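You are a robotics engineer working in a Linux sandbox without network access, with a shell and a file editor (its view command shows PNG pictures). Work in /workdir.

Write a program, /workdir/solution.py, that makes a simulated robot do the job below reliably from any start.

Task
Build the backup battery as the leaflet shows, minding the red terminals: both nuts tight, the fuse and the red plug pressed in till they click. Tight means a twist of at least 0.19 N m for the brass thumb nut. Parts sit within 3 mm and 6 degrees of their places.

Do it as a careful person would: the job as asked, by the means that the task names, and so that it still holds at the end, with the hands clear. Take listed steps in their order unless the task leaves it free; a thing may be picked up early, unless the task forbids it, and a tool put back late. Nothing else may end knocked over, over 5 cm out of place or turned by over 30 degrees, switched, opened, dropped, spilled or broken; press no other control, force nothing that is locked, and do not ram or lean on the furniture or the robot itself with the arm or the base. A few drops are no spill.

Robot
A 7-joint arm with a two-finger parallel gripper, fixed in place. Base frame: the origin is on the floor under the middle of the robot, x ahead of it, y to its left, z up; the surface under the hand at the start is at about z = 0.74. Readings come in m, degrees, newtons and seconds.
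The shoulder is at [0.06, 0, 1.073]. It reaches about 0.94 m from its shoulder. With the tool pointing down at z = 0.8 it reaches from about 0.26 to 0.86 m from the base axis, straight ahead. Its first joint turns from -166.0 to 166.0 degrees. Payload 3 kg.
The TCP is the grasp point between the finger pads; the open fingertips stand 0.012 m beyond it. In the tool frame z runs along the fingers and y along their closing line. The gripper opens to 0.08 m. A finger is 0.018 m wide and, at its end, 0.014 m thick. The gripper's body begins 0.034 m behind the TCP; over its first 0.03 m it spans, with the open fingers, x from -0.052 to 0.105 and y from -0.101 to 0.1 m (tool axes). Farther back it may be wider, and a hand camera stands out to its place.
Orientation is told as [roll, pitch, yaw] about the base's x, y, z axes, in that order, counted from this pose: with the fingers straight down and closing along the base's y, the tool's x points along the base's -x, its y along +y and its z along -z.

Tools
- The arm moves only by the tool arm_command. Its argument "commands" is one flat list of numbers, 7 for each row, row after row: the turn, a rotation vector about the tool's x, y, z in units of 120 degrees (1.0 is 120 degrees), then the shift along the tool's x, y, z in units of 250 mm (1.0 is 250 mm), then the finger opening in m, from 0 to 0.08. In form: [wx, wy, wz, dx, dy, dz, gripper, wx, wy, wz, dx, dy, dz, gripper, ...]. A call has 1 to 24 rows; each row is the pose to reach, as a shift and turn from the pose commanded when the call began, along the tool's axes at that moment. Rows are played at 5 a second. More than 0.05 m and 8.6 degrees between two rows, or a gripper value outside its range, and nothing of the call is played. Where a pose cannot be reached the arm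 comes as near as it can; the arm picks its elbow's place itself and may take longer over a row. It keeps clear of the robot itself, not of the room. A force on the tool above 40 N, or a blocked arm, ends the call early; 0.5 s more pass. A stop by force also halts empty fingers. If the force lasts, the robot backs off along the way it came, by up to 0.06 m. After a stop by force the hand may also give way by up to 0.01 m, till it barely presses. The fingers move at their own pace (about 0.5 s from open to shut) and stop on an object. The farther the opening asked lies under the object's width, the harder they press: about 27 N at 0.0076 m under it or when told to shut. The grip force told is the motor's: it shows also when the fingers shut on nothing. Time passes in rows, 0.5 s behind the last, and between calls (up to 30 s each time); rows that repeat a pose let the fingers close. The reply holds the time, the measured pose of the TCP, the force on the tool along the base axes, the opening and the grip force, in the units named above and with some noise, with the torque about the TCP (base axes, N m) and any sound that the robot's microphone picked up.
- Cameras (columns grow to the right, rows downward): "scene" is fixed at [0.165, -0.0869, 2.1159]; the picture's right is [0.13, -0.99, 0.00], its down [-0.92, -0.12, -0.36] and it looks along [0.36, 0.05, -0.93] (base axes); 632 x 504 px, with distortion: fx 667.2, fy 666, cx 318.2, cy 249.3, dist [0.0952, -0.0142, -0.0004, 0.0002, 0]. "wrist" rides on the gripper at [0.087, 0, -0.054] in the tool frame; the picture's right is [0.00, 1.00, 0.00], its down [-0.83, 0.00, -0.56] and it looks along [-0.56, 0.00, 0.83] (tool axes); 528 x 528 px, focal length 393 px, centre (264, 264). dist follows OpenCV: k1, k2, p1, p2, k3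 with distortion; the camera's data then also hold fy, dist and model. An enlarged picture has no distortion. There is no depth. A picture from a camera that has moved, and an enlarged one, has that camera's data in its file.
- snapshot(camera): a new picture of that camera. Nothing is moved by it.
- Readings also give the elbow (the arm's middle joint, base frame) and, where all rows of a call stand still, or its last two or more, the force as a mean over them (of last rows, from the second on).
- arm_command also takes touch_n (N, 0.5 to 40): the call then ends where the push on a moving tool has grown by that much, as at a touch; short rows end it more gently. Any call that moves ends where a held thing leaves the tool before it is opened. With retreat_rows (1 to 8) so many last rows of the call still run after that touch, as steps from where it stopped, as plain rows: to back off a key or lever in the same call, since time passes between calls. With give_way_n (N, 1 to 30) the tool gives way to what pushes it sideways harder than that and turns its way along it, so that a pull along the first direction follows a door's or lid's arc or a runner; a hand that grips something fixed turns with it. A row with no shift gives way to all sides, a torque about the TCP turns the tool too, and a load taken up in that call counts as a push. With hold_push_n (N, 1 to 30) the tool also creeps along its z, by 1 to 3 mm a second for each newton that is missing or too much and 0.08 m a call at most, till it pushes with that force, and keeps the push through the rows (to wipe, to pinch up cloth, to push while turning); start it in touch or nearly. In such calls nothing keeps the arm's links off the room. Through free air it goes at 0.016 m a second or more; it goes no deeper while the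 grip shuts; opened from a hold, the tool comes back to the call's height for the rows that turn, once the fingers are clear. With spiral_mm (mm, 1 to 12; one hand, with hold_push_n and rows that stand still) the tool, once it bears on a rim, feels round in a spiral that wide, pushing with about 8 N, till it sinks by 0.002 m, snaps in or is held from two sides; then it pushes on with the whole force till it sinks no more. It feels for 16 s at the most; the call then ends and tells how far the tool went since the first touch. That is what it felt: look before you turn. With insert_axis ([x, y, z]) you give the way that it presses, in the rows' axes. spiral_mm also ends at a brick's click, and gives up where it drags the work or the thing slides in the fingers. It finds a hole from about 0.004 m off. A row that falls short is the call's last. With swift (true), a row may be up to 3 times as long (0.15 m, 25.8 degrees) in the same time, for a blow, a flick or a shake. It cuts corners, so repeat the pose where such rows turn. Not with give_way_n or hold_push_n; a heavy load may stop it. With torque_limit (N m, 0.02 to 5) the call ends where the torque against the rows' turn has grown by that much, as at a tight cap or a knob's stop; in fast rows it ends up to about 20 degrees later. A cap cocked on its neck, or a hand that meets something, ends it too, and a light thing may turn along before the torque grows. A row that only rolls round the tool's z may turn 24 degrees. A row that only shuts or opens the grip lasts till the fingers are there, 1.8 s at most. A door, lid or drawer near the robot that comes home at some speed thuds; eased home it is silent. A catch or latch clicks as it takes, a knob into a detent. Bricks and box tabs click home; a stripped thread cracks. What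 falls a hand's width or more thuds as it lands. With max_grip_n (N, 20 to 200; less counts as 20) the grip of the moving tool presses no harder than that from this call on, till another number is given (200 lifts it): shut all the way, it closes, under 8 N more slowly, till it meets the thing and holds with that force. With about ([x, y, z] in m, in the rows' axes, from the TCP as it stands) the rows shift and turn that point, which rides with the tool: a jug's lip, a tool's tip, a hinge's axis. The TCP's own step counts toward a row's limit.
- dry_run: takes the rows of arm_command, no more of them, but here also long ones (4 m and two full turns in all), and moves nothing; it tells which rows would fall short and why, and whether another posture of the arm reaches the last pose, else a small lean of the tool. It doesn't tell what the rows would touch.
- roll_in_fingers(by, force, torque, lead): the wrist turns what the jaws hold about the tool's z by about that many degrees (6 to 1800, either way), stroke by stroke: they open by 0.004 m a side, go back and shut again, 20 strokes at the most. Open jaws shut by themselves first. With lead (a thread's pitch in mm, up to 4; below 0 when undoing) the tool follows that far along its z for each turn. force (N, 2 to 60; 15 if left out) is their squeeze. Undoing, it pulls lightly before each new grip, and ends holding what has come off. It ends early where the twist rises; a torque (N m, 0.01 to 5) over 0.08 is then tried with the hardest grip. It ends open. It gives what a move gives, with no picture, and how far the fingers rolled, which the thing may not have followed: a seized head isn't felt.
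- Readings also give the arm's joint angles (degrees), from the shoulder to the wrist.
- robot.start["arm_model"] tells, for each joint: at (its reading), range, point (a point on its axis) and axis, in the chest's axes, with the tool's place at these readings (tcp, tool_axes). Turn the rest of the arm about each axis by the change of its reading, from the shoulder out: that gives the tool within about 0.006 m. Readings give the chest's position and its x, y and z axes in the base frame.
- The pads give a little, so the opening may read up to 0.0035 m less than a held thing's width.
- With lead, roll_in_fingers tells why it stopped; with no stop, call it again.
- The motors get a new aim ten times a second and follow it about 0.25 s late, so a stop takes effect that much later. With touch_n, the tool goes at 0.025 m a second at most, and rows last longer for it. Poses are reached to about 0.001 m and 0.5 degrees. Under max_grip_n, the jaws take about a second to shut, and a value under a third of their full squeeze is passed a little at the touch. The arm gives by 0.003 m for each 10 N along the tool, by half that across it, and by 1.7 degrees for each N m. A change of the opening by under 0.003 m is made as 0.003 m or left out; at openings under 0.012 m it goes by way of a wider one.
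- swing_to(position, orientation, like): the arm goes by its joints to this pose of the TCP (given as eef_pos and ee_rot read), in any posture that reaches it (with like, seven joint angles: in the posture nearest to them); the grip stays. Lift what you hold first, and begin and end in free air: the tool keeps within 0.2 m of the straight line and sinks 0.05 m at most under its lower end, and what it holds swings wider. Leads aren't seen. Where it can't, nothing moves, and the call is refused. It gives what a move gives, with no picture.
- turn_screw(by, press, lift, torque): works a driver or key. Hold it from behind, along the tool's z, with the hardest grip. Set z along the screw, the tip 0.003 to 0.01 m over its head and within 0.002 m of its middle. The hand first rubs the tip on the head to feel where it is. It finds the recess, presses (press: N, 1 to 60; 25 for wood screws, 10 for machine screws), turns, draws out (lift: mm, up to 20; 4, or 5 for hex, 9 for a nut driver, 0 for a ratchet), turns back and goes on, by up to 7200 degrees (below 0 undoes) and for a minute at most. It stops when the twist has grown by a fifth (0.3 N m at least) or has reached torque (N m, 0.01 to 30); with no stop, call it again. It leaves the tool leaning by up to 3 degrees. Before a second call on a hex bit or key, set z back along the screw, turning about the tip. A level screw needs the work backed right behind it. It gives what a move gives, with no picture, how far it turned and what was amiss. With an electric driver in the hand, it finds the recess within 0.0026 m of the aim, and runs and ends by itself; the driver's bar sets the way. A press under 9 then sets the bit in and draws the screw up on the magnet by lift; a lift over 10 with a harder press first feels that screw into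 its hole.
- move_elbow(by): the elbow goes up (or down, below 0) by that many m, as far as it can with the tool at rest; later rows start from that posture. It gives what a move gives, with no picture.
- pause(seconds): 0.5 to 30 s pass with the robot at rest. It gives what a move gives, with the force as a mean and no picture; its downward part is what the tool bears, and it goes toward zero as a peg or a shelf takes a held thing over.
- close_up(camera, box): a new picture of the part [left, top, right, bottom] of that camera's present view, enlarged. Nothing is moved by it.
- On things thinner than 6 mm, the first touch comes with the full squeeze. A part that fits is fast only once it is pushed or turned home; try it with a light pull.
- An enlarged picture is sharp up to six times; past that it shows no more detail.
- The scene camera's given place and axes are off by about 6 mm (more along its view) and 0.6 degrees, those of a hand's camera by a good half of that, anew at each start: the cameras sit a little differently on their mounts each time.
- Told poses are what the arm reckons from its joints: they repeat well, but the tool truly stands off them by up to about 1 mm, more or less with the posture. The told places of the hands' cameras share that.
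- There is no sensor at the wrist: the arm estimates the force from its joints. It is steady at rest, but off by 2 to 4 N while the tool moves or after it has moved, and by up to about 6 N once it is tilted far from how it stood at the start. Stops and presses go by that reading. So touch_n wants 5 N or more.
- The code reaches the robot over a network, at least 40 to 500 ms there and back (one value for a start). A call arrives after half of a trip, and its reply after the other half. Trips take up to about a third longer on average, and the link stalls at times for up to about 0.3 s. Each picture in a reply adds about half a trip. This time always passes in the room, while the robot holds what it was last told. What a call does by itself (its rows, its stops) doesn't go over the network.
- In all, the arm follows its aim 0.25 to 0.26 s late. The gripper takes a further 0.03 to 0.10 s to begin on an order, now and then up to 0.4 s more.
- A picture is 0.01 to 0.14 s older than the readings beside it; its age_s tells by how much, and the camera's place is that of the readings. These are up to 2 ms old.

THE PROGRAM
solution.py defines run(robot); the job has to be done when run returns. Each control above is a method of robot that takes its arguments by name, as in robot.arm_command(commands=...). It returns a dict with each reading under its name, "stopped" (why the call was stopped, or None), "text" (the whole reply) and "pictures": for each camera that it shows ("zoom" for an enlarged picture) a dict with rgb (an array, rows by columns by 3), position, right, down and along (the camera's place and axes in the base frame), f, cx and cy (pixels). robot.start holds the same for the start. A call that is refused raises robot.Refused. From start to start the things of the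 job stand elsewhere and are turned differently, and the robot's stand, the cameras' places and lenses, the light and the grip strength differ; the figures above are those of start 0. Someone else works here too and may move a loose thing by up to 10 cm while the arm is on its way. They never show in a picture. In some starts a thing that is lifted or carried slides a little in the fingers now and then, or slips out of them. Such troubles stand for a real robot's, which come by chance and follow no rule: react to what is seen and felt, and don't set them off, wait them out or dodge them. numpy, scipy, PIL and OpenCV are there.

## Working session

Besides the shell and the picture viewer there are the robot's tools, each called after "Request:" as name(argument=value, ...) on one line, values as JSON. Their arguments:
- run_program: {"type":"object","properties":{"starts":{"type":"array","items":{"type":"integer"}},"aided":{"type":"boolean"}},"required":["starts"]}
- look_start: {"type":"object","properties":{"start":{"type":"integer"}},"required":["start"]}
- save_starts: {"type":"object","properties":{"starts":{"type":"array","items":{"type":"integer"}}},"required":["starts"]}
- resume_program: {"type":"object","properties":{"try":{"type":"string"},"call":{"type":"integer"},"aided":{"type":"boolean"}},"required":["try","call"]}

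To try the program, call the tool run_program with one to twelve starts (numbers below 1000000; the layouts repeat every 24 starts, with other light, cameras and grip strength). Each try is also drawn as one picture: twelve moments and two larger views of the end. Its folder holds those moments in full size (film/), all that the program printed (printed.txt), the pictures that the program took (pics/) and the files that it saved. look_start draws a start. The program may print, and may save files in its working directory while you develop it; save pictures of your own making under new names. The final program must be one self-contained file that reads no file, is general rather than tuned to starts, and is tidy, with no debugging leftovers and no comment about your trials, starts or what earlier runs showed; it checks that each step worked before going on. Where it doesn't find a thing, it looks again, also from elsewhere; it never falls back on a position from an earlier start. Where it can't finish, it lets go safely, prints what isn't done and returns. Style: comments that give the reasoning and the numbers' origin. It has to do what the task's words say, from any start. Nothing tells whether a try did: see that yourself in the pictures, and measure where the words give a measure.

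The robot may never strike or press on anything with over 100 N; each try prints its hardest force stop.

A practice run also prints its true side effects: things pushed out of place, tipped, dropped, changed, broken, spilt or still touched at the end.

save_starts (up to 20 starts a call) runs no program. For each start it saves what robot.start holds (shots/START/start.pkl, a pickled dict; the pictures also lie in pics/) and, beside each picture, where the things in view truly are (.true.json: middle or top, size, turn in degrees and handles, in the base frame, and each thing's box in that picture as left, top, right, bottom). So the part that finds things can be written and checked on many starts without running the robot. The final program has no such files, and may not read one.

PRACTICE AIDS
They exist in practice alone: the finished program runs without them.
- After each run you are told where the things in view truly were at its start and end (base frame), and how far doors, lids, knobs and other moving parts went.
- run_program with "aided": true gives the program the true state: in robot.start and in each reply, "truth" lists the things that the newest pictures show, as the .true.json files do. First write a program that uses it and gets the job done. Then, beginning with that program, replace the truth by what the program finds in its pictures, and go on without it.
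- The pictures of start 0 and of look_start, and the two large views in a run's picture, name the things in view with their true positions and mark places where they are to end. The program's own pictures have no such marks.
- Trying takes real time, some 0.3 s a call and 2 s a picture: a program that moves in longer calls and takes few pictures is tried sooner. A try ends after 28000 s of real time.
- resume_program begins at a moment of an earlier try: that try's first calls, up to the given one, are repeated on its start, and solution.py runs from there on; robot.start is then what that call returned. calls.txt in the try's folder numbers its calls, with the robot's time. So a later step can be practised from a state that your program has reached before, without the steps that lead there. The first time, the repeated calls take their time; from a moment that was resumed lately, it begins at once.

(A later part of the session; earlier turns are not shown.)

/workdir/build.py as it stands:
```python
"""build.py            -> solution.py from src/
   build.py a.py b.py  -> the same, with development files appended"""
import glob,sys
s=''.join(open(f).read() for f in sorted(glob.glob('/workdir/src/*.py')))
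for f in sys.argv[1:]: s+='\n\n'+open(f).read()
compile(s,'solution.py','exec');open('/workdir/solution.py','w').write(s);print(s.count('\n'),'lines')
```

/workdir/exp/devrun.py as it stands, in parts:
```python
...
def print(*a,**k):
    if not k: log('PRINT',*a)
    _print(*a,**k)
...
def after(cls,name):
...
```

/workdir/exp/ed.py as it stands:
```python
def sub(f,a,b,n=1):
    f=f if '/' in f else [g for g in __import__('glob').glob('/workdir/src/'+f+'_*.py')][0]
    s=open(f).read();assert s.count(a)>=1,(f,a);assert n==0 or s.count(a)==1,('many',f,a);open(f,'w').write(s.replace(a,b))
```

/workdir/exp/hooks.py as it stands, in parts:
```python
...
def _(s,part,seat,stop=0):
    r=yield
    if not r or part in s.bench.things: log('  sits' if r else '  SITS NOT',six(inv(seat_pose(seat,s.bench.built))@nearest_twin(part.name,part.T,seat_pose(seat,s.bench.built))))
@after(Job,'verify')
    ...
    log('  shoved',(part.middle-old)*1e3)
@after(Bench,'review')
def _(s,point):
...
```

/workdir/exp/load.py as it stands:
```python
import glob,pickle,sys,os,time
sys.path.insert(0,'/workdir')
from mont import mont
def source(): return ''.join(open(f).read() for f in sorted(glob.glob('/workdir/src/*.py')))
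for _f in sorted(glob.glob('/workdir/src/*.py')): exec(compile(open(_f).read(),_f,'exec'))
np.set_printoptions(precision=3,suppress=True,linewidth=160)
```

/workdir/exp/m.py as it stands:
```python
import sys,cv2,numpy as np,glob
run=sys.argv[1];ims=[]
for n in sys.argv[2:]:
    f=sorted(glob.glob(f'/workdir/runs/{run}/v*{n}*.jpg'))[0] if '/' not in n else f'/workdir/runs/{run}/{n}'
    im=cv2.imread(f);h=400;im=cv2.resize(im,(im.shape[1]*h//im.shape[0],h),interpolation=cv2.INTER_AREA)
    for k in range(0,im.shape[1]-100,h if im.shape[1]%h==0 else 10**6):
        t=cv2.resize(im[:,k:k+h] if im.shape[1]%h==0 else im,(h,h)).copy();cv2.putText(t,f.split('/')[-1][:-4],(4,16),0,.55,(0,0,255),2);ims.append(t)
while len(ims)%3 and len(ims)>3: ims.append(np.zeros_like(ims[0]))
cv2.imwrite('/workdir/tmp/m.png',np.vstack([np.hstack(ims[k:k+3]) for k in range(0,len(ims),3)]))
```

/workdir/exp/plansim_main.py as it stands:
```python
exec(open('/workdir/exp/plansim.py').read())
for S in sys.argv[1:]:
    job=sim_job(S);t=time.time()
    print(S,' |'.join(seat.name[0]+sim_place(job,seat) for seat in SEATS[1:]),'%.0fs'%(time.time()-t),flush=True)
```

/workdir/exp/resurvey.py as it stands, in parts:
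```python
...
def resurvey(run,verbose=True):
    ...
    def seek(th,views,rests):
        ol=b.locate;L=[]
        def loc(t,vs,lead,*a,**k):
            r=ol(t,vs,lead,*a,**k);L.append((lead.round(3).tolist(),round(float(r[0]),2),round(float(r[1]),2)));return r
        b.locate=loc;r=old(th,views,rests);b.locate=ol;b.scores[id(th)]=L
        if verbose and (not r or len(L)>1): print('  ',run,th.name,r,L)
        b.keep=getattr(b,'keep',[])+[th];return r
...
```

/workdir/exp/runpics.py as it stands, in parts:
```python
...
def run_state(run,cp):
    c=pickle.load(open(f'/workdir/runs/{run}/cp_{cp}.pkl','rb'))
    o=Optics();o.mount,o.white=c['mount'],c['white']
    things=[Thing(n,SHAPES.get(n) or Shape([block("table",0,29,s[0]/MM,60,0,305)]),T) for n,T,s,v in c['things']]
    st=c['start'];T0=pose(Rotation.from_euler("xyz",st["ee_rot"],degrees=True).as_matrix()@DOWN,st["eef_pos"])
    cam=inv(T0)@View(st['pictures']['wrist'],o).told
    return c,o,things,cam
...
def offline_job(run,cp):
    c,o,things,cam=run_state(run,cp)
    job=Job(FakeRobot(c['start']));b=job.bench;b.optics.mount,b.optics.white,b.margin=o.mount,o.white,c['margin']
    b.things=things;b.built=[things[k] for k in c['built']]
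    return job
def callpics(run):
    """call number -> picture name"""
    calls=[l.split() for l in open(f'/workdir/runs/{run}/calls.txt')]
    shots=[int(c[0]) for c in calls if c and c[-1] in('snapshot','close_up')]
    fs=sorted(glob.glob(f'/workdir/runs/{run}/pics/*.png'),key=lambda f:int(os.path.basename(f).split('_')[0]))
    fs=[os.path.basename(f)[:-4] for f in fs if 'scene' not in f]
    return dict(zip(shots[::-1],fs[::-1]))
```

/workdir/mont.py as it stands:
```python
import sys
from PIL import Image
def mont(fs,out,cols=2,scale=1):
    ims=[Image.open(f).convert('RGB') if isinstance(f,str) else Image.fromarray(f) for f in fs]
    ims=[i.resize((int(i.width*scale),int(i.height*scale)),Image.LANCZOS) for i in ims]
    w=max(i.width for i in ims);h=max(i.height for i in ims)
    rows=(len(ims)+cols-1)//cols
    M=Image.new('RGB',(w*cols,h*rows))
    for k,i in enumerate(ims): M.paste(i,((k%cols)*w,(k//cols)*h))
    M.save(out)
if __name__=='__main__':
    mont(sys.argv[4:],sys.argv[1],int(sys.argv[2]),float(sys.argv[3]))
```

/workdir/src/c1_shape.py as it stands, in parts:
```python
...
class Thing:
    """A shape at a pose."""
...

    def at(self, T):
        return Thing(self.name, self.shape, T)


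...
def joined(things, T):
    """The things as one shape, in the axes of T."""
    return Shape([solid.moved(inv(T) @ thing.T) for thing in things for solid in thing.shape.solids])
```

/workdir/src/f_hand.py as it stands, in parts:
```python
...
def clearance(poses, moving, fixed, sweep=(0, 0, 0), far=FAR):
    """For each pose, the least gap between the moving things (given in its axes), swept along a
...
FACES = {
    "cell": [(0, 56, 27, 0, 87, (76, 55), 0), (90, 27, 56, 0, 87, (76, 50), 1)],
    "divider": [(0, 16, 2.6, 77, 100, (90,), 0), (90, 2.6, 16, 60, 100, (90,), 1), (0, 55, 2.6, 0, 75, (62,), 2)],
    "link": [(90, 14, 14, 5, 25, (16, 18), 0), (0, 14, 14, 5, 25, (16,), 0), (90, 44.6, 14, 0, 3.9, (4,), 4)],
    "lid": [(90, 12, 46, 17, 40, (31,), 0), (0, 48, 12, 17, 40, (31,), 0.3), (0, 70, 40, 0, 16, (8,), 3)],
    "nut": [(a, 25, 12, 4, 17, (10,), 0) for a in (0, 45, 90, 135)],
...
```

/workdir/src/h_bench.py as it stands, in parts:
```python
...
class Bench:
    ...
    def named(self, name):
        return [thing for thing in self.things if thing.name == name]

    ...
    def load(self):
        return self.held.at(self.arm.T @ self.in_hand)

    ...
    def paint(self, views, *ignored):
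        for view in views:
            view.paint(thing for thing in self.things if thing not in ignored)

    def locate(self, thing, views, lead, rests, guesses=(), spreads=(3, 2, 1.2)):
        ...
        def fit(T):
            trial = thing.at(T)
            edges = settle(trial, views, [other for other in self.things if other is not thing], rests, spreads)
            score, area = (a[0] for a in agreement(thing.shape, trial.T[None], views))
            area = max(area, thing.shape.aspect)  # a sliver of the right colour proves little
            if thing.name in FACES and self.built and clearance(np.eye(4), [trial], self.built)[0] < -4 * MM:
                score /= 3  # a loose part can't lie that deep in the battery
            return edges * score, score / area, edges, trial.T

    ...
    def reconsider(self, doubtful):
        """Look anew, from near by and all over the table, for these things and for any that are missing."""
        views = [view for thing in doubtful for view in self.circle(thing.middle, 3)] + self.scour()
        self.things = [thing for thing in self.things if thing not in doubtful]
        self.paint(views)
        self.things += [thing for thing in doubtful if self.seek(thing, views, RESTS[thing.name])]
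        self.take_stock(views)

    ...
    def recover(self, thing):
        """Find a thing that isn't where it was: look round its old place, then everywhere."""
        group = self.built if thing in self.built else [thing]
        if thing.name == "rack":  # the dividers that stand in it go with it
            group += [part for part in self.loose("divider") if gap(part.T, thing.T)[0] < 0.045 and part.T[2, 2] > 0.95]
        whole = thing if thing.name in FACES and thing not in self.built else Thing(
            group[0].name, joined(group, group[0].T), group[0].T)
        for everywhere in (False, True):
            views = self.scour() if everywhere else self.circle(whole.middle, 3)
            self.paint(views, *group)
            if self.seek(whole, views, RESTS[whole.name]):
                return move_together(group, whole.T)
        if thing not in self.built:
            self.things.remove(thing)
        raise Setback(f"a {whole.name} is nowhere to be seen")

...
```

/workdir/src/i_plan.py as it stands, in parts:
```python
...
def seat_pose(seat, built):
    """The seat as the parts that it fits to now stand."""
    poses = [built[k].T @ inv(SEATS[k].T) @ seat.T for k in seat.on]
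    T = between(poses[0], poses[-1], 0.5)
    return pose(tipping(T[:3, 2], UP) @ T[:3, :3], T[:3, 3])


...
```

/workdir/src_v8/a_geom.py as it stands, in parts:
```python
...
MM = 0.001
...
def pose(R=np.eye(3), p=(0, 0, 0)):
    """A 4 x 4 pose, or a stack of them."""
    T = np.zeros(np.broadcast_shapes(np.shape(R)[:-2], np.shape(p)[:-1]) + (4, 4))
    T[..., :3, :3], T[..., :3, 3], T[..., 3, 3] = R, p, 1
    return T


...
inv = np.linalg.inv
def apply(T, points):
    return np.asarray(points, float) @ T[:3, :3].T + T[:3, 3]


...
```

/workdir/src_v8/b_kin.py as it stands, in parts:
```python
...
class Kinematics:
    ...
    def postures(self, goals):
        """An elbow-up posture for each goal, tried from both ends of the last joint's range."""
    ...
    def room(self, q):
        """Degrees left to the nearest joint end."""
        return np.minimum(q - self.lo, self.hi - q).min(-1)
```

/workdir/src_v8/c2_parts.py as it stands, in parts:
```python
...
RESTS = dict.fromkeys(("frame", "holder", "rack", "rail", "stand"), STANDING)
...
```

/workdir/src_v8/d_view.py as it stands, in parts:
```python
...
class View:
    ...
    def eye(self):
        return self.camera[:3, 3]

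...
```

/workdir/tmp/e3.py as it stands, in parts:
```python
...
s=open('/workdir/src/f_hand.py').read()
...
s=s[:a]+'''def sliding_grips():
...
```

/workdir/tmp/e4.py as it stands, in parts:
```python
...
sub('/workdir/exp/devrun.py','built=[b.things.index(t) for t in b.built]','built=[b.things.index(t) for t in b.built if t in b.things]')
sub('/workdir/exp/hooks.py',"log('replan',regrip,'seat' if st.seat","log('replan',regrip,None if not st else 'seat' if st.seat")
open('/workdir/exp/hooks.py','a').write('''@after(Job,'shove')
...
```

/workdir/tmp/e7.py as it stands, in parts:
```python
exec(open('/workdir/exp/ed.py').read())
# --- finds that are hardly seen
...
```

```bash
cd /workdir && cat > tmp/e8.py <<'EOF'
exec(open('/workdir/exp/ed.py').read())
sub('h','''        whole = thing if thing.name in FACES and thing not in self.built else Thing(
            group[0].name, joined(group, group[0].T), group[0].T)
''','''        whole = thing
        if len(group) > 1 or thing in self.built:
            whole = Thing(group[0].name, joined(group, group[0].T), group[0].T)
''')
sub('h','''            self.paint(views, *group)
            if self.seek(whole, views, RESTS[whole.name]):
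                return''','''            known, self.things = self.things, [other for other in self.things if other not in group]
            self.paint(views)
            found, self.things = self.seek(whole, views, RESTS[whole.name]), known
            if found:
                return''')
EOF
python3 tmp/e8.py && python3 build.py && cat exp/plansim.py; cat tmp/d2.py
cat > tmp/a.py <<'EOF'
exec(open('/workdir/exp/resurvey.py').read())
for run in sys.argv[1:]:
    job,V=resurvey(run);c,o,things,cam=run_state(run,0)
    for t in job.bench.things:
        d=min([np.linalg.norm(t.middle-u.middle) for u in things if u.name==t.name]+[9])
        if d>.003: print('   DIFFERS',t.name,t.middle,d)
    print(run,len(job.bench.things),len(things),flush=True)
EOF
export OMP_NUM_THREADS=1; (python3 tmp/a.py 035_start104 035_start99 035_start101 034_start73 034_start75 034_start76 > tmp/o1.txt 2>&1 &) ; python3 tmp/a.py 035_start102 035_start103 035_start107 034_start80 034_start82 034_start83 > tmp/o2.txt 2>&1; sleep 15; cat tmp/o1.txt tmp/o2.txt | cut -c1-300
```

```text
2496 lines
exec(open('/workdir/exp/load.py').read());exec(open('/workdir/exp/runpics.py').read());exec(open('/workdir/exp/dev.py').read())
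def sim_job(S):
    c=pickle.load(open(f'/workdir/tmp/cp_{S}.pkl' if S!='0' else '/workdir/runs/026_start0/cp_0.pkl','rb'));job=Job(FakeRobot(c['start']));b=job.bench;b.margin=c['margin']
    b.things=[Thing(n,SHAPES.get(n) or Shape([block("table",0,29,s[0]/MM,60,0,305)]),T) for n,T,s,v in c['things']];b.built=b.named('frame')
    b.travel=lambda T,q:None
    return job
def sim_place(job,seat):
    b=job.bench;out=''
    if seat.name=='lid':
        later=b.loose('nut','fuse','plug');P=job.planner
        if not all(map(P.within_grasp,later)):
            try: g,way=P.make_room(lambda:all(map(P.within_grasp,later)),(0.035,));b.shift_battery(shift(*way)@b.built[0].T);job.slid+=way;out+=f' AHEAD {(way*1e3).round()}'
            except Setback: out+=' noahead'
    for k in range(8):
        parts=[p for p in b.named(seat.name) if p not in b.built]
        try:
            r=job.planner.plan(parts,seat)
            if not r:
                r=job.planner.clearing(parts,seat)
                if r: out+=' CLEAR '+r[0].name
            if not r and job.planner.seat_open(parts[0],seat):
                t=time.time();push=job.planner.shoving(parts)
                if push:
                    p,g,way=push;out+=f' SHOVE {(way*1e3).round()} lean{angle_between((p.T@g.poses[0])[:3,2],-UP):.0f} {time.time()-t:.0f}s';p.T=shift(*way)@p.T;continue
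            if not r:
                t=time.time();g,way=job.planner.make_room(lambda:job.planner.workable(parts,seat) and job.planner.plan(parts,seat));b.shift_battery(shift(*way)@b.built[0].T);job.slid+=way
                out+=f' SLIDE {(way*1e3).round()} z{g.poses[0][2,3]*1e3:.0f} lean{angle_between(g.poses[0][:3,2],-UP):.0f} {time.time()-t:.0f}s';continue
            part,g,st=r
        except Setback as e: out+=f' !!{e} {[p.middle.round(2) for p in parts]}';break
        A=part.T@g.poses[0];B=st.T@g.poses[0]
        out+=' %.0f>%.0f'%(angle_between(A[:3,2],-UP),angle_between(B[:3,2],-UP))
        part.T=st.T
        if st.rest is not st: out+=('slot' if st.in_holder else 'tip')+'%.0f'%gap(st.T,st.rest.T)[1];part.T=st.rest.T
        if g.costs[0]>=8: out+='M'
        if not st.seat: out+='[%.0f]'%angle_between(part.T[:3,2],UP)
        out+='S' if st.seat and st.seat is not seat else 'H' if not st.seat and part.lift>.01 else ''
        if st.seat and seat.name=='fuse' and st.stop: out+='(loose)'
        if st.stop>seat.stop: out+='(drop %.0f)'%(st.stop*1e3)
        if st.seat is seat: break
    else: out+=' !!loop'
    part=part if not '!!' in out else parts[0]
    part.T=nearest_twin(seat.name,seat_pose(seat,b.built),part.T);b.built.append(part)
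    try:
        if seat.name=='nut': job.hover_over(part,(35,-35),20*MM)
        elif seat.stop: job.hover_over(part,(0,),45*MM)
    except Setback as e: out+=f' !!{e}'
    if np.linalg.norm(job.slid)>.04:
        if job.planner.slide_grip(-job.slid): b.shift_battery(shift(*-job.slid)@b.built[0].T);job.slid*=0;out+=' BACK'
        else: out+=' !!noback'
    return out
exec(open('/workdir/exp/dropsim_main.py').read().split("if __name__")[0])
for seed in eval(sys.argv[1]):
    S,job,p,seat=case(seed);b=job.bench;t=time.time()
    for o in [o for o in b.named(seat.name) if o not in b.built and o is not p]: b.things.remove(o)
    print(seed,S,seat.name,sim_place(job,seat),'%.0fs'%(time.time()-t),flush=True)
   035_start104 fuse True [([0.431, 0.435, 0.747], 0.35, 0.58), ([0.574, 0.793, 0.775], 0.52, 0.3), ([0.428, 0.915, 0.789], 0.78, 0.22), ([0.623, 0.472, 0.747], -0.02, 0.19), ([0.484, 0.871, 0.789], 0.62, 0.19), ([0.869, 0.263, 0.747], -0.6, 0.15), ([0.431, 0.435, 0.747], 0.35, 0.58), ([0.574, 0.793
   035_start104 stand True [([0.582, 0.288, 0.761], 0.24, 0.13), ([0.733, 0.405, 0.761], 0.94, 0.58)]
   DIFFERS fuse [0.427 0.435 0.744] 0.40418156105448927
035_start104 21 21
   035_start99 stand True [([0.626, 0.26, 0.761], 0.5, 0.14), ([0.723, 0.341, 0.761], 0.96, 0.65)]
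   035_start99 nut True [([0.467, 0.711, 0.775], 0.35, 0.14), ([0.73, 0.539, 0.761], 0.45, 0.48)]
   DIFFERS nut [0.705 0.132 0.752] 0.003124150446740142
035_start99 21 21
   035_start101 frame True [([0.475, 0.505, 0.761], 0.83, 0.37), ([0.475, 0.505, 0.761], 0.83, 0.37), ([0.475, 0.505, 0.761], 0.83, 0.37), ([0.475, 0.505, 0.761], 0.83, 0.37), ([0.475, 0.505, 0.761], 0.83, 0.37)]
035_start101 21 21
   DIFFERS nut [0.786 0.228 0.748] 0.003828387423434901
034_start73 21 21
   034_start75 stand True [([0.627, 0.27, 0.761], 0.35, 0.17), ([0.72, 0.344, 0.761], 0.53, 0.16), ([0.722, 0.208, 0.761], 0.39, 0.11), ([0.729, 0.539, 0.761], -0.07, 0.05), ([0.627, 0.27, 0.761], 0.36, 0.16), ([0.72, 0.344, 0.761], 0.47, 0.15), ([0.627, 0.27, 0.761], 0.37, 0.16), ([0.72, 0.344, 0.7
   034_start75 nut True [([0.698, 0.132, 0.761], 0.4, 0.55), ([0.729, 0.539, 0.761], 0.5, 0.56)]
034_start75 21 21
035_start102 21 21
035_start103 21 21
   035_start107 lid True [([0.937, -0.079, 0.761], 0.41, 0.18), ([0.869, 0.075, 0.789], 0.2, 0.5), ([0.69, -0.019, 0.761], -0.0, 0.18), ([0.475, 0.229, 0.747], -0.78, 0.06), ([0.705, 0.195, 0.761], 0.14, 0.2), ([0.937, -0.079, 0.761], 0.81, 0.65)]
035_start107 21 21
   034_start80 stand True [([0.583, 0.285, 0.761], 0.24, 0.15), ([0.731, 0.405, 0.761], 0.95, 0.6)]
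034_start80 21 21
034_start82 21 21
034_start83 21 21
```

```bash
cd /workdir && cat > tmp/e9.py <<'EOF'
exec(open('/workdir/exp/ed.py').read())
sub('h','''            if thing.name in FACES and self.built and clearance(np.eye(4), [trial], self.built)[0] < -4 * MM:
                score /= 3  # a loose part can't lie that deep in the battery
''','''            if thing.name in FACES and clearance(np.eye(4), [trial], self.built + self.named("leaflet"))[0] < -4 * MM:
                score /= 3  # a loose part can't lie that deep in the battery, or in the leaflet that pictures it
''')
EOF
python3 tmp/e9.py; export OMP_NUM_THREADS=1
cat > tmp/b.py <<'EOF'
exec(open('/workdir/exp/resurvey.py').read())
job,V=resurvey('035_start104',False)
print([(l[1],l[2]) for l in job.bench.scores[id(job.bench.named('fuse')[0])]])
job,V=resurvey('034_start75',False)
print([l for l in job.bench.scores[id(job.bench.named('stand')[0])]],job.bench.named('stand')[0].middle)
EOF
(python3 tmp/b.py > tmp/o1.txt 2>&1; timeout 500 python3 tmp/d2.py "range(0,30)" > tmp/o3.txt 2>&1 ) & timeout 560 python3 tmp/d2.py "range(30,65)" > tmp/o2.txt 2>&1; wait; cat tmp/o1.txt; cat tmp/o3.txt tmp/o2.txt | cut -c1-150
```

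```text
[(0.35, 0.58), (0.17, 0.3), (0.26, 0.22), (-0.02, 0.19), (0.21, 0.19), (-0.6, 0.15), (0.35, 0.58), (0.12, 0.3), (0.35, 0.58), (0.14, 0.22), (0.35, 0.58), (0.1, 0.34), (0.35, 0.58), (0.16, 0.31)]
[([0.627, 0.27, 0.761], 0.35, 0.17), ([0.72, 0.344, 0.761], 0.53, 0.16), ([0.722, 0.208, 0.761], 0.39, 0.11), ([0.729, 0.539, 0.761], -0.07, 0.05), ([0.627, 0.27, 0.761], 0.36, 0.16), ([0.72, 0.344, 0.761], 0.47, 0.15), ([0.627, 0.27, 0.761], 0.37, 0.16), ([0.72, 0.344, 0.761], 0.95, 0.63)] [0.771 0.311 0.756]
0 24 nut  CLEAR fuse 15>15M[90] 24>24 8s
1 25 link  15>15M[90] 54>36[0] 12>12 33s
2 26 nut  0>0 1s
3 27 nut  12>12[90] 30>60 6s
4 28 lid  15>44tip33M[28] 16>12 14s
5 29 lid  15>76M[90] 54>36 13s
6 30 divider  15>15M[90]H 30>60(drop 48) 13s
7 31 plug  12>12[108] 30>78 15s
8 32 lid  SHOVE [-31. -26.   0.] lean38 2s 30>15M[90] 54>36 13s
9 33 divider  15>15M[90]H 24>66(drop 48) 12s
10 34 nut  24>24 0s
11 35 cell  0>0[90] 36>54[0] 6>6 7s
12 24 link  15>15M[90] 54>36[0] 12>12 30s
13 25 fuse  12>12[90]H 66>24 4s
14 26 cell  0>0[90] 36>54[0] 6>6 7s
15 27 fuse  15>15M[90]H 12>78 12s
16 28 link  SHOVE [-38.  14.   0.] lean47 2s SHOVE [-40.   0.   0.] lean31 2s SHOVE [-40.   0.   0.] lean30 1s 1>39tip15[180] 18>24tip48[90] 54>36[0] 
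17 29 nut  0>0 1s
18 30 fuse  15>15M[90]H 66>24 15s
19 31 link  0>0[90] 54>36[0] 12>12 14s
20 32 fuse  48>42slot0[0] 0>0 3s
21 33 divider  15>15M[90]H 24>66(drop 48) 10s
22 34 nut  18>18[180] 18>50tip22[90] 30>60 50s
23 35 cell  36>54[0] 18>18 3s
24 24 divider  15>15M[90]H 48>42(drop 25) 11s
25 25 link  12>12[90] 54>36[0] 12>12 15s
26 26 nut  0>0[180] 18>50tip22[90] 30>60 47s
27 27 cell  36>54[0] 18>18 4s
28 28 link  36>54[0] 12>12 7s
29 29 plug  54>46slot8[0] 6>6 15s
30 30 cell  24>24[90] 36>54[0] 6>6 10s
31 31 link  12>12 0s
32 32 fuse  24>58slot8[0] 0>0 4s
33 33 fuse  24>24[90]H 12>78 5s
34 34 cell  24>66[0] 18>18 4s
35 35 cell  6>6[90] 36>54[0] 6>6 7s
36 24 divider  15>15M[90]H 48>42(drop 25) 10s
37 25 cell  0>0[90] 36>54[0] 6>6 10s
38 26 cell  0>0[90] 36>54[0] 18>18 7s
39 27 plug  0>0[108] 30>78 14s
40 28 link  5>48[180] 18>24tip48[90] 54>36[0] 12>12 69s
41 29 link  30>60tip43M[0] 12>12 24s
42 30 cell  36>54[0] 6>6 5s
43 31 link  12>12[90] 54>36[0] 12>12 14s
44 32 lid  45>65tip52M[28] 16>12 11s
45 33 fuse  15>15M[90]H 12>78 14s
46 34 link  12>12 0s
47 35 cell  12>78[0] 6>6 4s
48 24 cell  24>66[0] 6>6 5s
49 25 cell  12>12[90] 36>54[0] 18>18 9s
50 26 nut  30>60 0s
51 27 divider  15>15M[90]H 48>42(drop 25) 12s
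52 28 plug  15>28tip43M[108] 30>78 21s
53 29 nut  0>0 1s
54 30 divider  15>15M[90]H 36>54(drop 48) 12s
55 31 plug  12>12[108] 30>78 15s
56 32 divider  15>15M[90]H 48>42(drop 48) 9s
57 33 cell  0>0[90] 36>54[0] 18>18 9s
58 34 link  6>6[90] 54>36[0] 12>12 11s
59 35 nut  18>50tip22[90] 30>60 24s
60 24 cell  0>0M[90] 36>54[0] 6>6 25s
```

```bash
cd /workdir
for r in 035_start102 035_start103 035_start99; do echo == $r; grep "PRINT" runs/$r/log.txt | cut -c1-150; done; grep -v "SITS NOT" runs/035_start102/log.txt | grep -B3 "lies otherwise" | cut -c1-200
```

```text
== 035_start102
[ 815 1319.9] PRINT the fuse: the fuse isn't where it was
[ 929 1515.2] PRINT the plug: the plug lies otherwise than it seemed
[ 943 1540.3] PRINT the plug: the plug can't be made out from there
[ 948 1552.3] PRINT the plug: the plug lies otherwise than it seemed
[ 953 1561.2] PRINT the plug: the plug lies otherwise than it seemed
[1005 1643.8] PRINT The battery is built.
== 035_start103
[ 965 1296.0] PRINT The battery is built.
== 035_start99
[ 223  327.4] PRINT the left divider: the divider has shifted in the fingers
[ 352  509.0] PRINT the left front link: the link seems to have been moved
[ 366  527.2] PRINT the left front link: the link isn't where it was
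[ 533  772.3] PRINT the left nut: the nut isn't where it was
[1118 1638.9] PRINT The battery is built.
[ 924 1506.7] VERIFY the plug True 0.60 1.00
[ 924 1506.7] plan the plug at [0.44 0.39 0.91] w 30.0 tcp [ 0.29  0.   29.78] lean 6>6 seat cost 0.0 0.9s
[ 929 1515.2]   inspect [0.95 0.38] [-20.16   1.46  48.82]mm [  1.35 133.09  -4.64]deg lift 168.7 tilt 133
[ 929 1515.2] PRINT the plug: the plug lies otherwise than it seemed
--
[ 943 1540.3] PRINT the plug: the plug can't be made out from there
[ 943 1540.3] plan the plug at [0.44 0.39 0.91] w 30.0 tcp [ 0.29  0.   29.78] lean 6>6 seat cost 0.0 0.4s
[ 948 1552.3]   inspect [0.7 0.3] [ -1.17 -22.28  21.44]mm [-88.3    5.43   3.85]deg lift 155.3 tilt 89
[ 948 1552.3] PRINT the plug: the plug lies otherwise than it seemed
[ 948 1552.3] plan the plug at [0.44 0.39 0.91] w 7.0 tcp [-0.   -7.62 32.4 ] lean 29>60 seat cost 0.9 0.1s
[ 953 1561.2]   inspect [0.33 0.49] [  2.38  47.16 -18.08]mm [79.78 -9.38 -3.41]deg lift 121.8 tilt 9
[ 953 1561.2] PRINT the plug: the plug lies otherwise than it seemed
```

```bash
cd /workdir && grep -v "SITS NOT" runs/035_start102/log.txt | sed -n '/^\[ 89[0-9]/,$p' | cut -c1-200 | head -50; python3 exp/m.py 035_start102 0929_insp 0948_insp 0953_insp
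```

```text
[ 890 1443.7] plan the plug at [0.24 0.46 0.75] w 30.0 tcp [12.24  0.   27.58] lean 30>78 seat cost 1.4 16.2s
[ 896 1466.0]   inspect [0.96 0.75] [0.44 0.07 3.1 ]mm [ 0.29 -0.01 -0.23]deg lift -0.0 tilt 108
[ 906 1480.8]   load 0.70 [ 0.73 -0.36 -1.36]mm [ 0.07 -0.19 -0.19]deg g 0.0286 40.0
[ 911 1490.0]   load 0.66 [-0.51  0.34 -1.67]mm [ 0.1 -0.8 -0.1]deg g 0.0286 40.9
[ 911 1490.0]   battery 0.42 [0.72 0.11 0.74]mm [ 0.04  0.04 -0.17]deg
[ 914 1494.9]   load 0.68 [0.01 0.03 0.29]mm [-0.21  0.03  0.06]deg g 0.0286 40.0
[ 914 1494.9]   battery 0.54 [0.1  0.15 0.26]mm [ 0.11  0.01 -0.38]deg
[ 919 1500.9]   load 0.62 [ 0.2  -0.41  0.43]mm [-0.06  0.38 -0.02]deg g 0.0286 40.0
[ 924 1506.7]   battery 0.41 [-0.01 -0.39  0.12]mm [-0.12  0.07  0.09]deg
[ 924 1506.7]   sits [-0.26 -0.63  0.95]mm [-0.52  0.04 -2.69]deg
[ 924 1506.7] VERIFY the plug True 0.60 1.00
[ 924 1506.7] plan the plug at [0.44 0.39 0.91] w 30.0 tcp [ 0.29  0.   29.78] lean 6>6 seat cost 0.0 0.9s
[ 929 1515.2]   inspect [0.95 0.38] [-20.16   1.46  48.82]mm [  1.35 133.09  -4.64]deg lift 168.7 tilt 133
[ 929 1515.2] PRINT the plug: the plug lies otherwise than it seemed
[ 929 1515.2] plan the plug at [0.44 0.38 0.92] w 30.0 tcp [-2.66  0.   27.87] lean 61>72 seat cost 0.0 0.2s
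[ 934 1524.9]   recover plug [0.44 0.39 0.92] shows (np.float64(0.5234980892116814), np.float64(1.9383271085882432))
[ 943 1540.3]   found [0.44 0.39 0.91] [0.88 0.  ] lift 148.6 tilt 0
[ 943 1540.3] PRINT the plug: the plug can't be made out from there
[ 943 1540.3] plan the plug at [0.44 0.39 0.91] w 30.0 tcp [ 0.29  0.   29.78] lean 6>6 seat cost 0.0 0.4s
[ 948 1552.3]   inspect [0.7 0.3] [ -1.17 -22.28  21.44]mm [-88.3    5.43   3.85]deg lift 155.3 tilt 89
[ 948 1552.3] PRINT the plug: the plug lies otherwise than it seemed
[ 948 1552.3] plan the plug at [0.44 0.39 0.91] w 7.0 tcp [-0.   -7.62 32.4 ] lean 29>60 seat cost 0.9 0.1s
[ 953 1561.2]   inspect [0.33 0.49] [  2.38  47.16 -18.08]mm [79.78 -9.38 -3.41]deg lift 121.8 tilt 9
[ 953 1561.2] PRINT the plug: the plug lies otherwise than it seemed
[ 953 1561.2] plan the plug NONE 0.4s
[ 953 1561.2] plan the plug NONE 0.4s
[ 953 1561.2]   recover plug [0.41 0.4  0.88] shows (np.float64(0.6035369790954643), np.float64(0.7510082101761187))
[ 962 1578.9]   found [0.44 0.39 0.91] [0.3  0.23] lift 148.3 tilt 1
[ 962 1578.9] plan the plug at [0.44 0.39 0.91] w 7.0 tcp [ 0.   0.  30.8] lean 1>0 seat cost 0.4 0.4s
[ 967 1595.8]   inspect [0.32 0.6 ] [ 0.47  0.06 -0.2 ]mm [ 0.1  -0.02  0.48]deg lift 148.2 tilt 1
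[ 976 1610.4]   load 0.59 [-0.16  1.14 -0.48]mm [ 1.03 -0.01  0.16]deg g 0.0071 39.9
[ 980 1614.2]   load 0.57 [-0.41 -0.32  0.45]mm [ 0.12 -0.05  0.08]deg g 0.0071 40.0
[ 980 1614.2]   battery 0.49 [-0.05 -0.64 -0.11]mm [-0.07 -0.18  0.  ]deg
[ 983 1618.3]   load 0.58 [ 0.22 -0.25  0.04]mm [-0.22 -0.09 -0.08]deg g 0.0071 39.7
[ 983 1618.3]   battery 0.51 [ 0.08  0.29 -0.09]mm [ 0.1   0.05 -0.01]deg
[ 988 1624.4]   load 0.57 [-0.21 -0.23  0.2 ]mm [0.03 0.06 0.05]deg g 0.0071 40.5
[ 996 1632.3]    ! arm_command None F [-3.6, -3.5, 19.8] g 0.0071 snap ['heard: snap']
[1002 1639.3]   battery 0.45 [ 0.28 -0.61  0.04]mm [-0.1  -0.12  0.02]deg
[1002 1639.3]   sits [ 0.09  0.35 -0.18]mm [ 0.31 -0.29  0.62]deg
[1002 1639.3] VERIFY the plug True 0.63 0.97
[1004 1639.3]   battery 0.51 [-0.11  0.04  0.08]mm [0.05 0.05 0.11]deg
[1004 1639.3]   sits [ 0.1   0.28 -0.07]mm [ 0.29 -0.27  0.57]deg
[1004 1639.3] VERIFY the plug True 0.63 0.97
[1005 1643.8] PRINT The battery is built.
[1005 1643.8] END real 1625 cpu 174 rss 405
```

View /workdir/tmp/m.png

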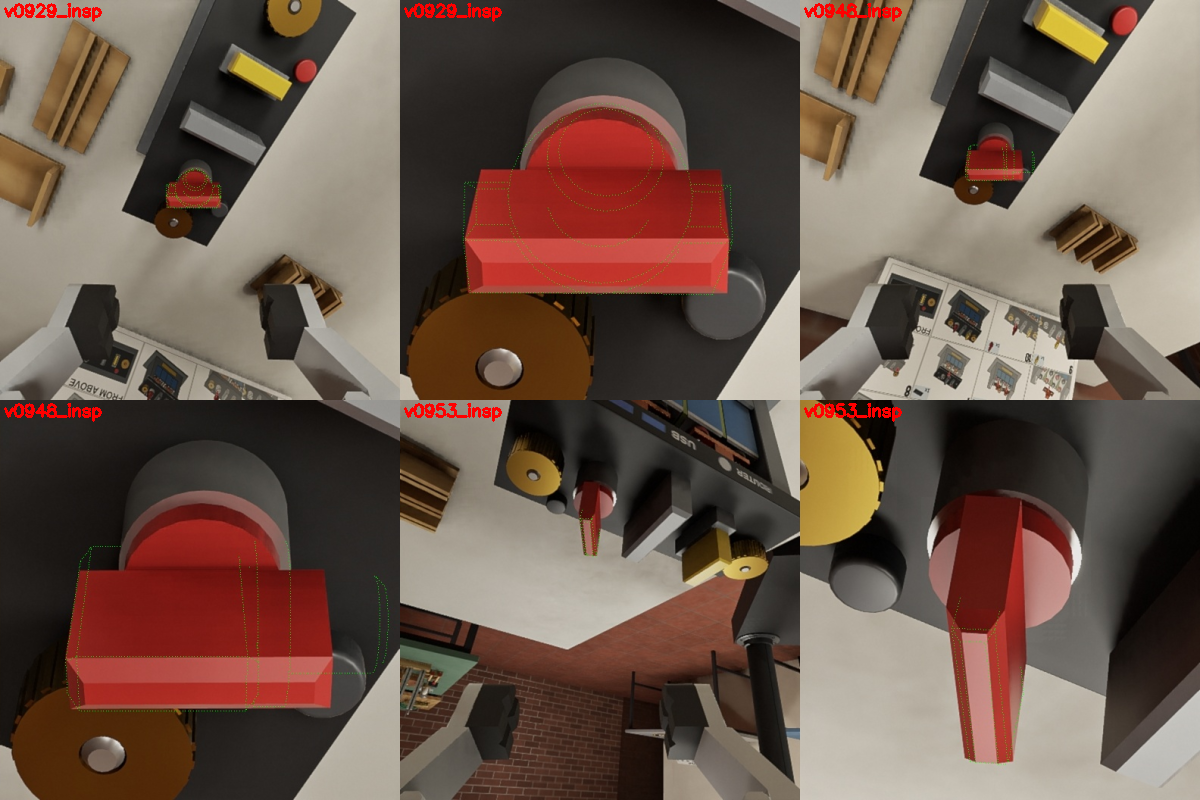

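```bash
cd /workdir && cat > tmp/e10.py <<'EOF'
exec(open('/workdir/exp/ed.py').read())
sub('h','''            if thing.name in FACES and clearance(np.eye(4), [trial], self.built + self.named("leaflet"))[0] < -4 * MM:
                score /= 3  # a loose part can't lie that deep in the battery, or in the leaflet that pictures it
''','''            body = apply(trial.T, thing.shape.solids[0].corners)
            if thing.name in FACES and any(other.depth_of(body) > 3 * MM for other in self.built + self.named("leaflet")):
                score /= 3  # a part's body can't lie that deep in the battery, or in the leaflet that pictures it
''')
sub('c1','''    def at(self, T):''','''    def depth_of(self, points):
        """How far inside it the deepest of the points lies."""
        beyond = apply(inv(self.T), points) @ self.shape.normals.T - self.shape.offsets
        return -np.maximum.reduceat(beyond, self.shape.first, axis=1).min()

    def at(self, T):''')
EOF
python3 tmp/e10.py; export OMP_NUM_THREADS=1; sed -i '/034_start75/,$d' tmp/b.py; python3 tmp/b.py
python3 - <<'EOF'
exec(open('/workdir/exp/ed.py').read())
sub('/workdir/exp/hooks.py',"if not r or part in s.bench.things: log(","if np.linalg.norm(part.middle-seat_pose(seat,s.bench.built)[:3,3])<.075 and (not r or part in s.bench.things): log(")
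sub('/workdir/exp/hooks.py',"@after(Bench,'review')","""@after(Bench,'reconsider')
def _(s,d):
    log('RECONSIDER',[t.middle for t in d],[t.middle for t in s.named('leaflet')]);yield
    log('  now',[(t.name,t.middle) for t in s.things if t not in s.built and (t in d or t.name=='leaflet')],len(s.things))
@after(Bench,'review')""")
EOF
sed -n '/def lower/,/^$/p' src/j_job.py; grep -h "out of reach\|fell short\|falls short" runs/03[45]*/log.txt | cut -c1-200 | head
```

```text
[(0.35, 0.58), (0.17, 0.3), (0.26, 0.22), (-0.02, 0.19), (0.21, 0.19), (-0.6, 0.15), (0.35, 0.58), (0.12, 0.3), (0.35, 0.58), (0.14, 0.22), (0.35, 0.58), (0.1, 0.34), (0.35, 0.58), (0.16, 0.31)]
        def lower(*places):
            """Tells whether the tool came within 2.5 mm of the last place's height."""
            arm.feel(*(tool(*place) for place in places))
            bench.check_hold()
            return (arm.T - tool(*places[-1]))[2, 3] < 2.5 * MM

[ 118  184.6]    ! arm_command None F [-0.6, -1.5, 0.3] g 0.07 None ['out of reach, approached as far as the arm can: row 6 (row 6: joint 1 at its end (1 is at the shoulder); short by 0.007 m and 0.0 
[ 118  187.5] PRINT cell 2: the arm fell short
[ 948 1316.9]    ! arm_command None F [-0.5, -1.8, -0.4] g 0.0349 None ['out of reach, approached as far as the arm can: row 3 (row 3: the arm is stretched; short by 0.012 m and 0.0 degrees)']
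[ 948 1318.3] PRINT the plug: the arm fell short
[ 996 1412.8]    ! arm_command None F [-2.0, 0.9, 2.3] g 0.0083 None ['out of reach, approached as far as the arm can: row 1 (row 1: the arm is stretched; short by 0.003 m and 1.0 degrees)']
[ 999 1415.5]    ! arm_command None F [-0.8, -0.3, 3.8] g 0.0083 None ['out of reach, approached as far as the arm can: row 1 (row 1: the arm is stretched; short by 0.005 m and 0.0 degrees)']
[1003 1419.5]    ! arm_command None F [-1.5, 0.7, 3.6] g 0.0083 None ['out of reach, approached as far as the arm can: row 1 (row 1: the arm is stretched; short by 0.006 m and 0.0 degrees)']
[1007 1421.2]    ! arm_command None F [-1.3, 1.3, 1.6] g 0.0083 None ['out of reach, approached as far as the arm can: row 1 (row 1: the arm is stretched; short by 0.003 m and 1.0 degrees)']
[1008 1423.0]    ! arm_command None F [-0.8, 1.3, 3.4] g 0.0083 None ['out of reach, approached as far as the arm can: row 1 (row 1: the arm is stretched; short by 0.005 m and 1.0 degrees)']
[1012 1426.5]    ! arm_command None F [-1.5, 0.6, 2.2] g 0.0083 None ['out of reach, approached as far as the arm can: row 1 (row 1: the arm is stretched; short by 0.005 m and 0.0 degrees)']
```

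```bash
cd /workdir && grep -H "out of reach" runs/03[1-5]*/log.txt | sed 's/! arm_command None F.*approached as far as the arm can//' | cut -c1-170 | awk -F: '{c[$1]++; if(c[$1]<=3) print}'; cat > tmp/a.py <<'EOF'
exec(open('/workdir/exp/load.py').read());exec(open('/workdir/exp/runpics.py').read())
import re
for f in sorted(glob.glob('/workdir/runs/03[1-5]*/log.txt')):
    run=f.split('/')[-2];bad=[int(l[1:5]) for l in open(f) if 'stretched' in l]
    job=offline_job(run,0);b=job.bench;kin=job.arm.kin;cp=callpics(run);ks=sorted(cp);Ts=[]
    for k in ks:
        p=json.load(open(f'/workdir/runs/{run}/pics/{cp[k]}.json'));Ts.append(pose(Rotation.from_matrix(np.array([p['right'],p['down'],p['along']]).T).as_matrix(),p['position'])@inv(b.camera))
    q,ok=kin.postures(np.array(Ts));o=np.argsort(q[:,3])[:4]
    print(run,'min q4',q[o,3].round(0),ok[o],[ks[i] for i in o],'bad',bad[:6],[q[np.abs(np.array(ks)-n).argmin(),3].round(0) for n in bad[:6]])
print(kin.lo,kin.hi)
EOF
python3 tmp/a.py
```

```text
runs/031_start28/log.txt:[ 116  192.5]    : row 6 (row 6: joint 1 at its end (1 is at the shoulder); short by 0.005 m and 0.0 degrees)']
runs/033_start52/log.txt:[ 124  181.9]    : row 6 (row 6: joint 1 at its end (1 is at the shoulder); short by 0.012 m and 0.0 degrees)']
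runs/034_start76/log.txt:[ 118  184.6]    : row 6 (row 6: joint 1 at its end (1 is at the shoulder); short by 0.007 m and 0.0 degrees)']
runs/034_start80/log.txt:[ 948 1316.9]    : row 3 (row 3: the arm is stretched; short by 0.012 m and 0.0 degrees)']
runs/034_start83/log.txt:[ 996 1412.8]    : row 1 (row 1: the arm is stretched; short by 0.003 m and 1.0 degrees)']
runs/034_start83/log.txt:[ 999 1415.5]    : row 1 (row 1: the arm is stretched; short by 0.005 m and 0.0 degrees)']
runs/034_start83/log.txt:[1003 1419.5]    : row 1 (row 1: the arm is stretched; short by 0.006 m and 0.0 degrees)']
031_start27 min q4 [58. 59. 71. 71.] [ True  True  True  True] [42, 170, 18, 45] bad [] []
031_start28 min q4 [28. 28. 28. 29.] [ True  True  True  True] [269, 234, 270, 235] bad [] []
031_start29 min q4 [27. 42. 43. 45.] [ True  True  True  True] [42, 227, 241, 179] bad [] []
031_start31 min q4 [55. 57. 58. 65.] [ True  True  True  True] [474, 484, 477, 845] bad [] []
031_start32 min q4 [42. 42. 44. 45.] [ True  True  True  True] [445, 444, 36, 448] bad [] []
031_start34 min q4 [39. 40. 41. 41.] [ True  True  True  True] [122, 129, 118, 119] bad [] []
032_start24 min q4 [37. 37. 41. 72.] [ True  True  True  True] [462, 472, 465, 42] bad [] []
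032_start26 min q4 [74. 74. 74. 75.] [ True  True  True  True] [89, 90, 100, 42] bad [] []
032_start29 min q4 [29. 30. 37. 44.] [ True  True  True  True] [462, 42, 473, 464] bad [] []
032_start30 min q4 [50. 51. 52. 52.] [ True  True  True  True] [332, 339, 328, 329] bad [] []
032_start32 min q4 [35. 35. 39. 40.] [ True  True  True  True] [756, 755, 730, 648] bad [] []
032_start33 min q4 [31. 32. 34. 35.] [ True  True  True  True] [200, 201, 903, 908] bad [] []
033_start49 min q4 [39. 40. 42. 42.] [ True  True  True  True] [265, 296, 237, 258] bad [] []
033_start51 min q4 [40. 40. 42. 43.] [ True  True  True  True] [597, 822, 600, 899] bad [] []
033_start52 min q4 [53. 53. 53. 55.] [ True  True  True  True] [60, 50, 49, 53] bad [] []
033_start55 min q4 [35. 35. 37. 53.] [ True  True  True  True] [471, 473, 519, 332] bad [] []
033_start58 min q4 [37. 37. 37. 37.] [ True  True  True  True] [153, 152, 722, 163] bad [] []
033_start59 min q4 [60. 60. 60. 61.] [ True  True  True  True] [60, 50, 49, 53] bad [] []
034_start73 min q4 [38. 40. 41. 42.] [ True  True  True  True] [411, 404, 286, 373] bad [] []
034_start75 min q4 [34. 35. 35. 36.] [ True  True  True  True] [644, 687, 689, 673] bad [] []
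034_start76 min q4 [29. 29. 29. 30.] [ True  True  True  True] [243, 251, 247, 244] bad [] []
034_start80 min q4 [26. 26. 29. 29.] [ True  True  True  True] [966, 965, 670, 669] bad [948] [np.float64(66.0)]
034_start82 min q4 [35. 36. 41. 42.] [ True  True  True  True] [455, 430, 188, 195] bad [] []
034_start83 min q4 [28. 28. 28. 28.] [ True  True  True  True] [1042, 1041, 1017, 1029] bad [996, 999, 1003, 1007, 1008, 1012] [np.float64(38.0), np.float64(38.0), np.float64(29.0), np.float64(28.0), np.float64(28.0), np.float64(28.0)]
035_start101 min q4 [38. 38. 38. 38.] [ True  True  True  True] [376, 408, 360, 424] bad [] []
035_start102 min q4 [50. 51. 51. 51.] [ True  True  True  True] [344, 340, 341, 351] bad [] []
035_start103 min q4 [60. 60. 61. 66.] [ True  True  True  True] [461, 471, 464, 820] bad [] []
035_start104 min q4 [31. 32. 32. 33.] [ True  True  True  True] [797, 835, 837, 790] bad [] []
035_start107 min q4 [32. 40. 43. 43.] [ True  True  True  True] [1547, 1399, 1611, 1627] bad [] []
035_start99 min q4 [33. 38. 40. 42.] [ True  True  True  True] [469, 751, 466, 489] bad [] []
[-164.  -99. -164.    6. -164.  -33. -209.] [164.  99. 164. 174. 164. 179. 119.]
```

```bash
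cd /workdir && python3 - <<'EOF'
exec(open('/workdir/exp/ed.py').read())
sub('b','''        """Degrees left to the nearest joint end."""
        return np.minimum(q - self.lo, self.hi - q).min(-1)''','''        """Degrees left to the nearest joint end, or to 26 degrees at the elbow, where the arm is stretched."""
        return np.minimum(np.minimum(q - self.lo, self.hi - q).min(-1), 1.5 * (q[..., 3] - 26).clip(0))''')
EOF
export OMP_NUM_THREADS=1; (timeout 550 python3 exp/plansim_main.py 25 26 27 28 29 30 > tmp/o1.txt 2>&1 &  timeout 550 python3 exp/plansim_main.py 31 32 33 34 35 > tmp/o2.txt 2>&1; wait); cat tmp/o1.txt tmp/o2.txt | cut -c1-420
```

```text
25 c 18>18 |c 6>6 |c 6>6 |c 12>12[0] 18>18 |d 0>0 |d 18>18 |d 36>36(drop 25) |l 11>12 |l 12>12 |l 12>12 |l 4>0 |n 0>0 |n 0>0 |f 30>60slot0[0] 0>0 |p 30>70slot8[0] 6>6 33s
26 c 18>18 |c 6>6 |c 6>6 |c 18>18 |d 0>0 |d 0>0 |d 0>0 |l 12>12 |l 12>12 |l 12>12 |l 16>12 |n 0>0 |n 0>0 |f 12>78 |p 24>68slot16[0] 6>6 22s
27 c 18>18 |c 6>6 |c 12>12 |c 18>18 |d 0>0 |d 0>0 |d 0>0 |l 12>12 |l 12>12 |l 12>12[0] 12>12 |l AHEAD [-28. -21.   0.] 5>6 |n 0>0 |n SHOVE [-25.   0.   0.] lean27 5s 18>18 |f 6>6[90] 12>78 |p 30>78 29s
28 c 18>18 |c 6>6 |c 18>18 |c 18>18 |d 6>6 |d 18>18 |d 24>24 |l 12>12 |l 12>12 |l 18>18 |l 16>12 |n 0>0 |n 15>15M[0] 0>0 |f 12>78 |p 30>78 31s
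29 c 18>18 |c 6>6 |c 6>6 |c 6>6[0] 18>18 |d 0>0 |d 0>0 |d 0>0 |l 12>12 |l 12>12 |l 12>12 |l 8>36 |n 0>0 |n 3>6 |f 12>78 |p 0>0[108] 30>78 34s
30 c 18>18 |c 6>6 |c 6>6 |c 18>18 |d 0>0 |d 0>0 |d 0>0 |l 12>12 |l 12>12 |l 10>6[0] 12>12 |l 16>12 |n 0>0 |n 0>0 |f 18>18[90]H 66>24 |p 0>0[108] 30>78S(drop 4) 6>6 56s
31 c 18>18 |c 6>6 |c 6>6 |c 18>18 |d 0>0 |d 0>0 |d 0>0 |l 12>12 |l 12>12 |l 11>12[90] 54>36[0] 12>12 |l 10>18 |n 0>0 |n 2>0 |f 15>15M[90]H 12>78 |p 18>18[108] 30>78 51s
32 c 18>18 |c 6>6 |c 6>6 |c 18>18 |d 0>0 |d 0>0 |d 0>0 |l 12>12 |l 12>12 |l 6>6 |l noahead 32>36[28] 16>12 |n 4>0 |n 23>30 |f 15>15M[90]H 66>24 |p 30>70slot8[0] 6>6 43s
33 c 18>18 |c 6>6 |c 6>6 |c 18>18 |d 0>0 |d 18>18 |d 30>30 |l 12>12 |l 12>12 |l 12>12 |l 7>6 |n 0>0 |n 6>6 |f 0>0[90]H 12>78 |p 0>0[108] 30>78 28s
34 c 18>18 |c 6>6 |c 30>30[0] 6>6 |c 12>12[0] 18>18 |d 0>0 |d 0>0 |d 0>0 |l 12>12 |l 12>12 |l SHOVE [-25.   0.   0.] lean20 2s 18>18 |l 20>30 |n 0>0 |n 0>0 |f 12>78 |p 30>78 21s
35 c 18>18 |c 6>6 |c 6>6 |c 18>18 |d 0>0 |d 0>0 |d 0>0 |l 12>12 |l 12>12 |l 13>12 |l 36>38[28] 16>12 |n 0>0 |n 3>0 |f 12>78 |p 30>78 13s
```

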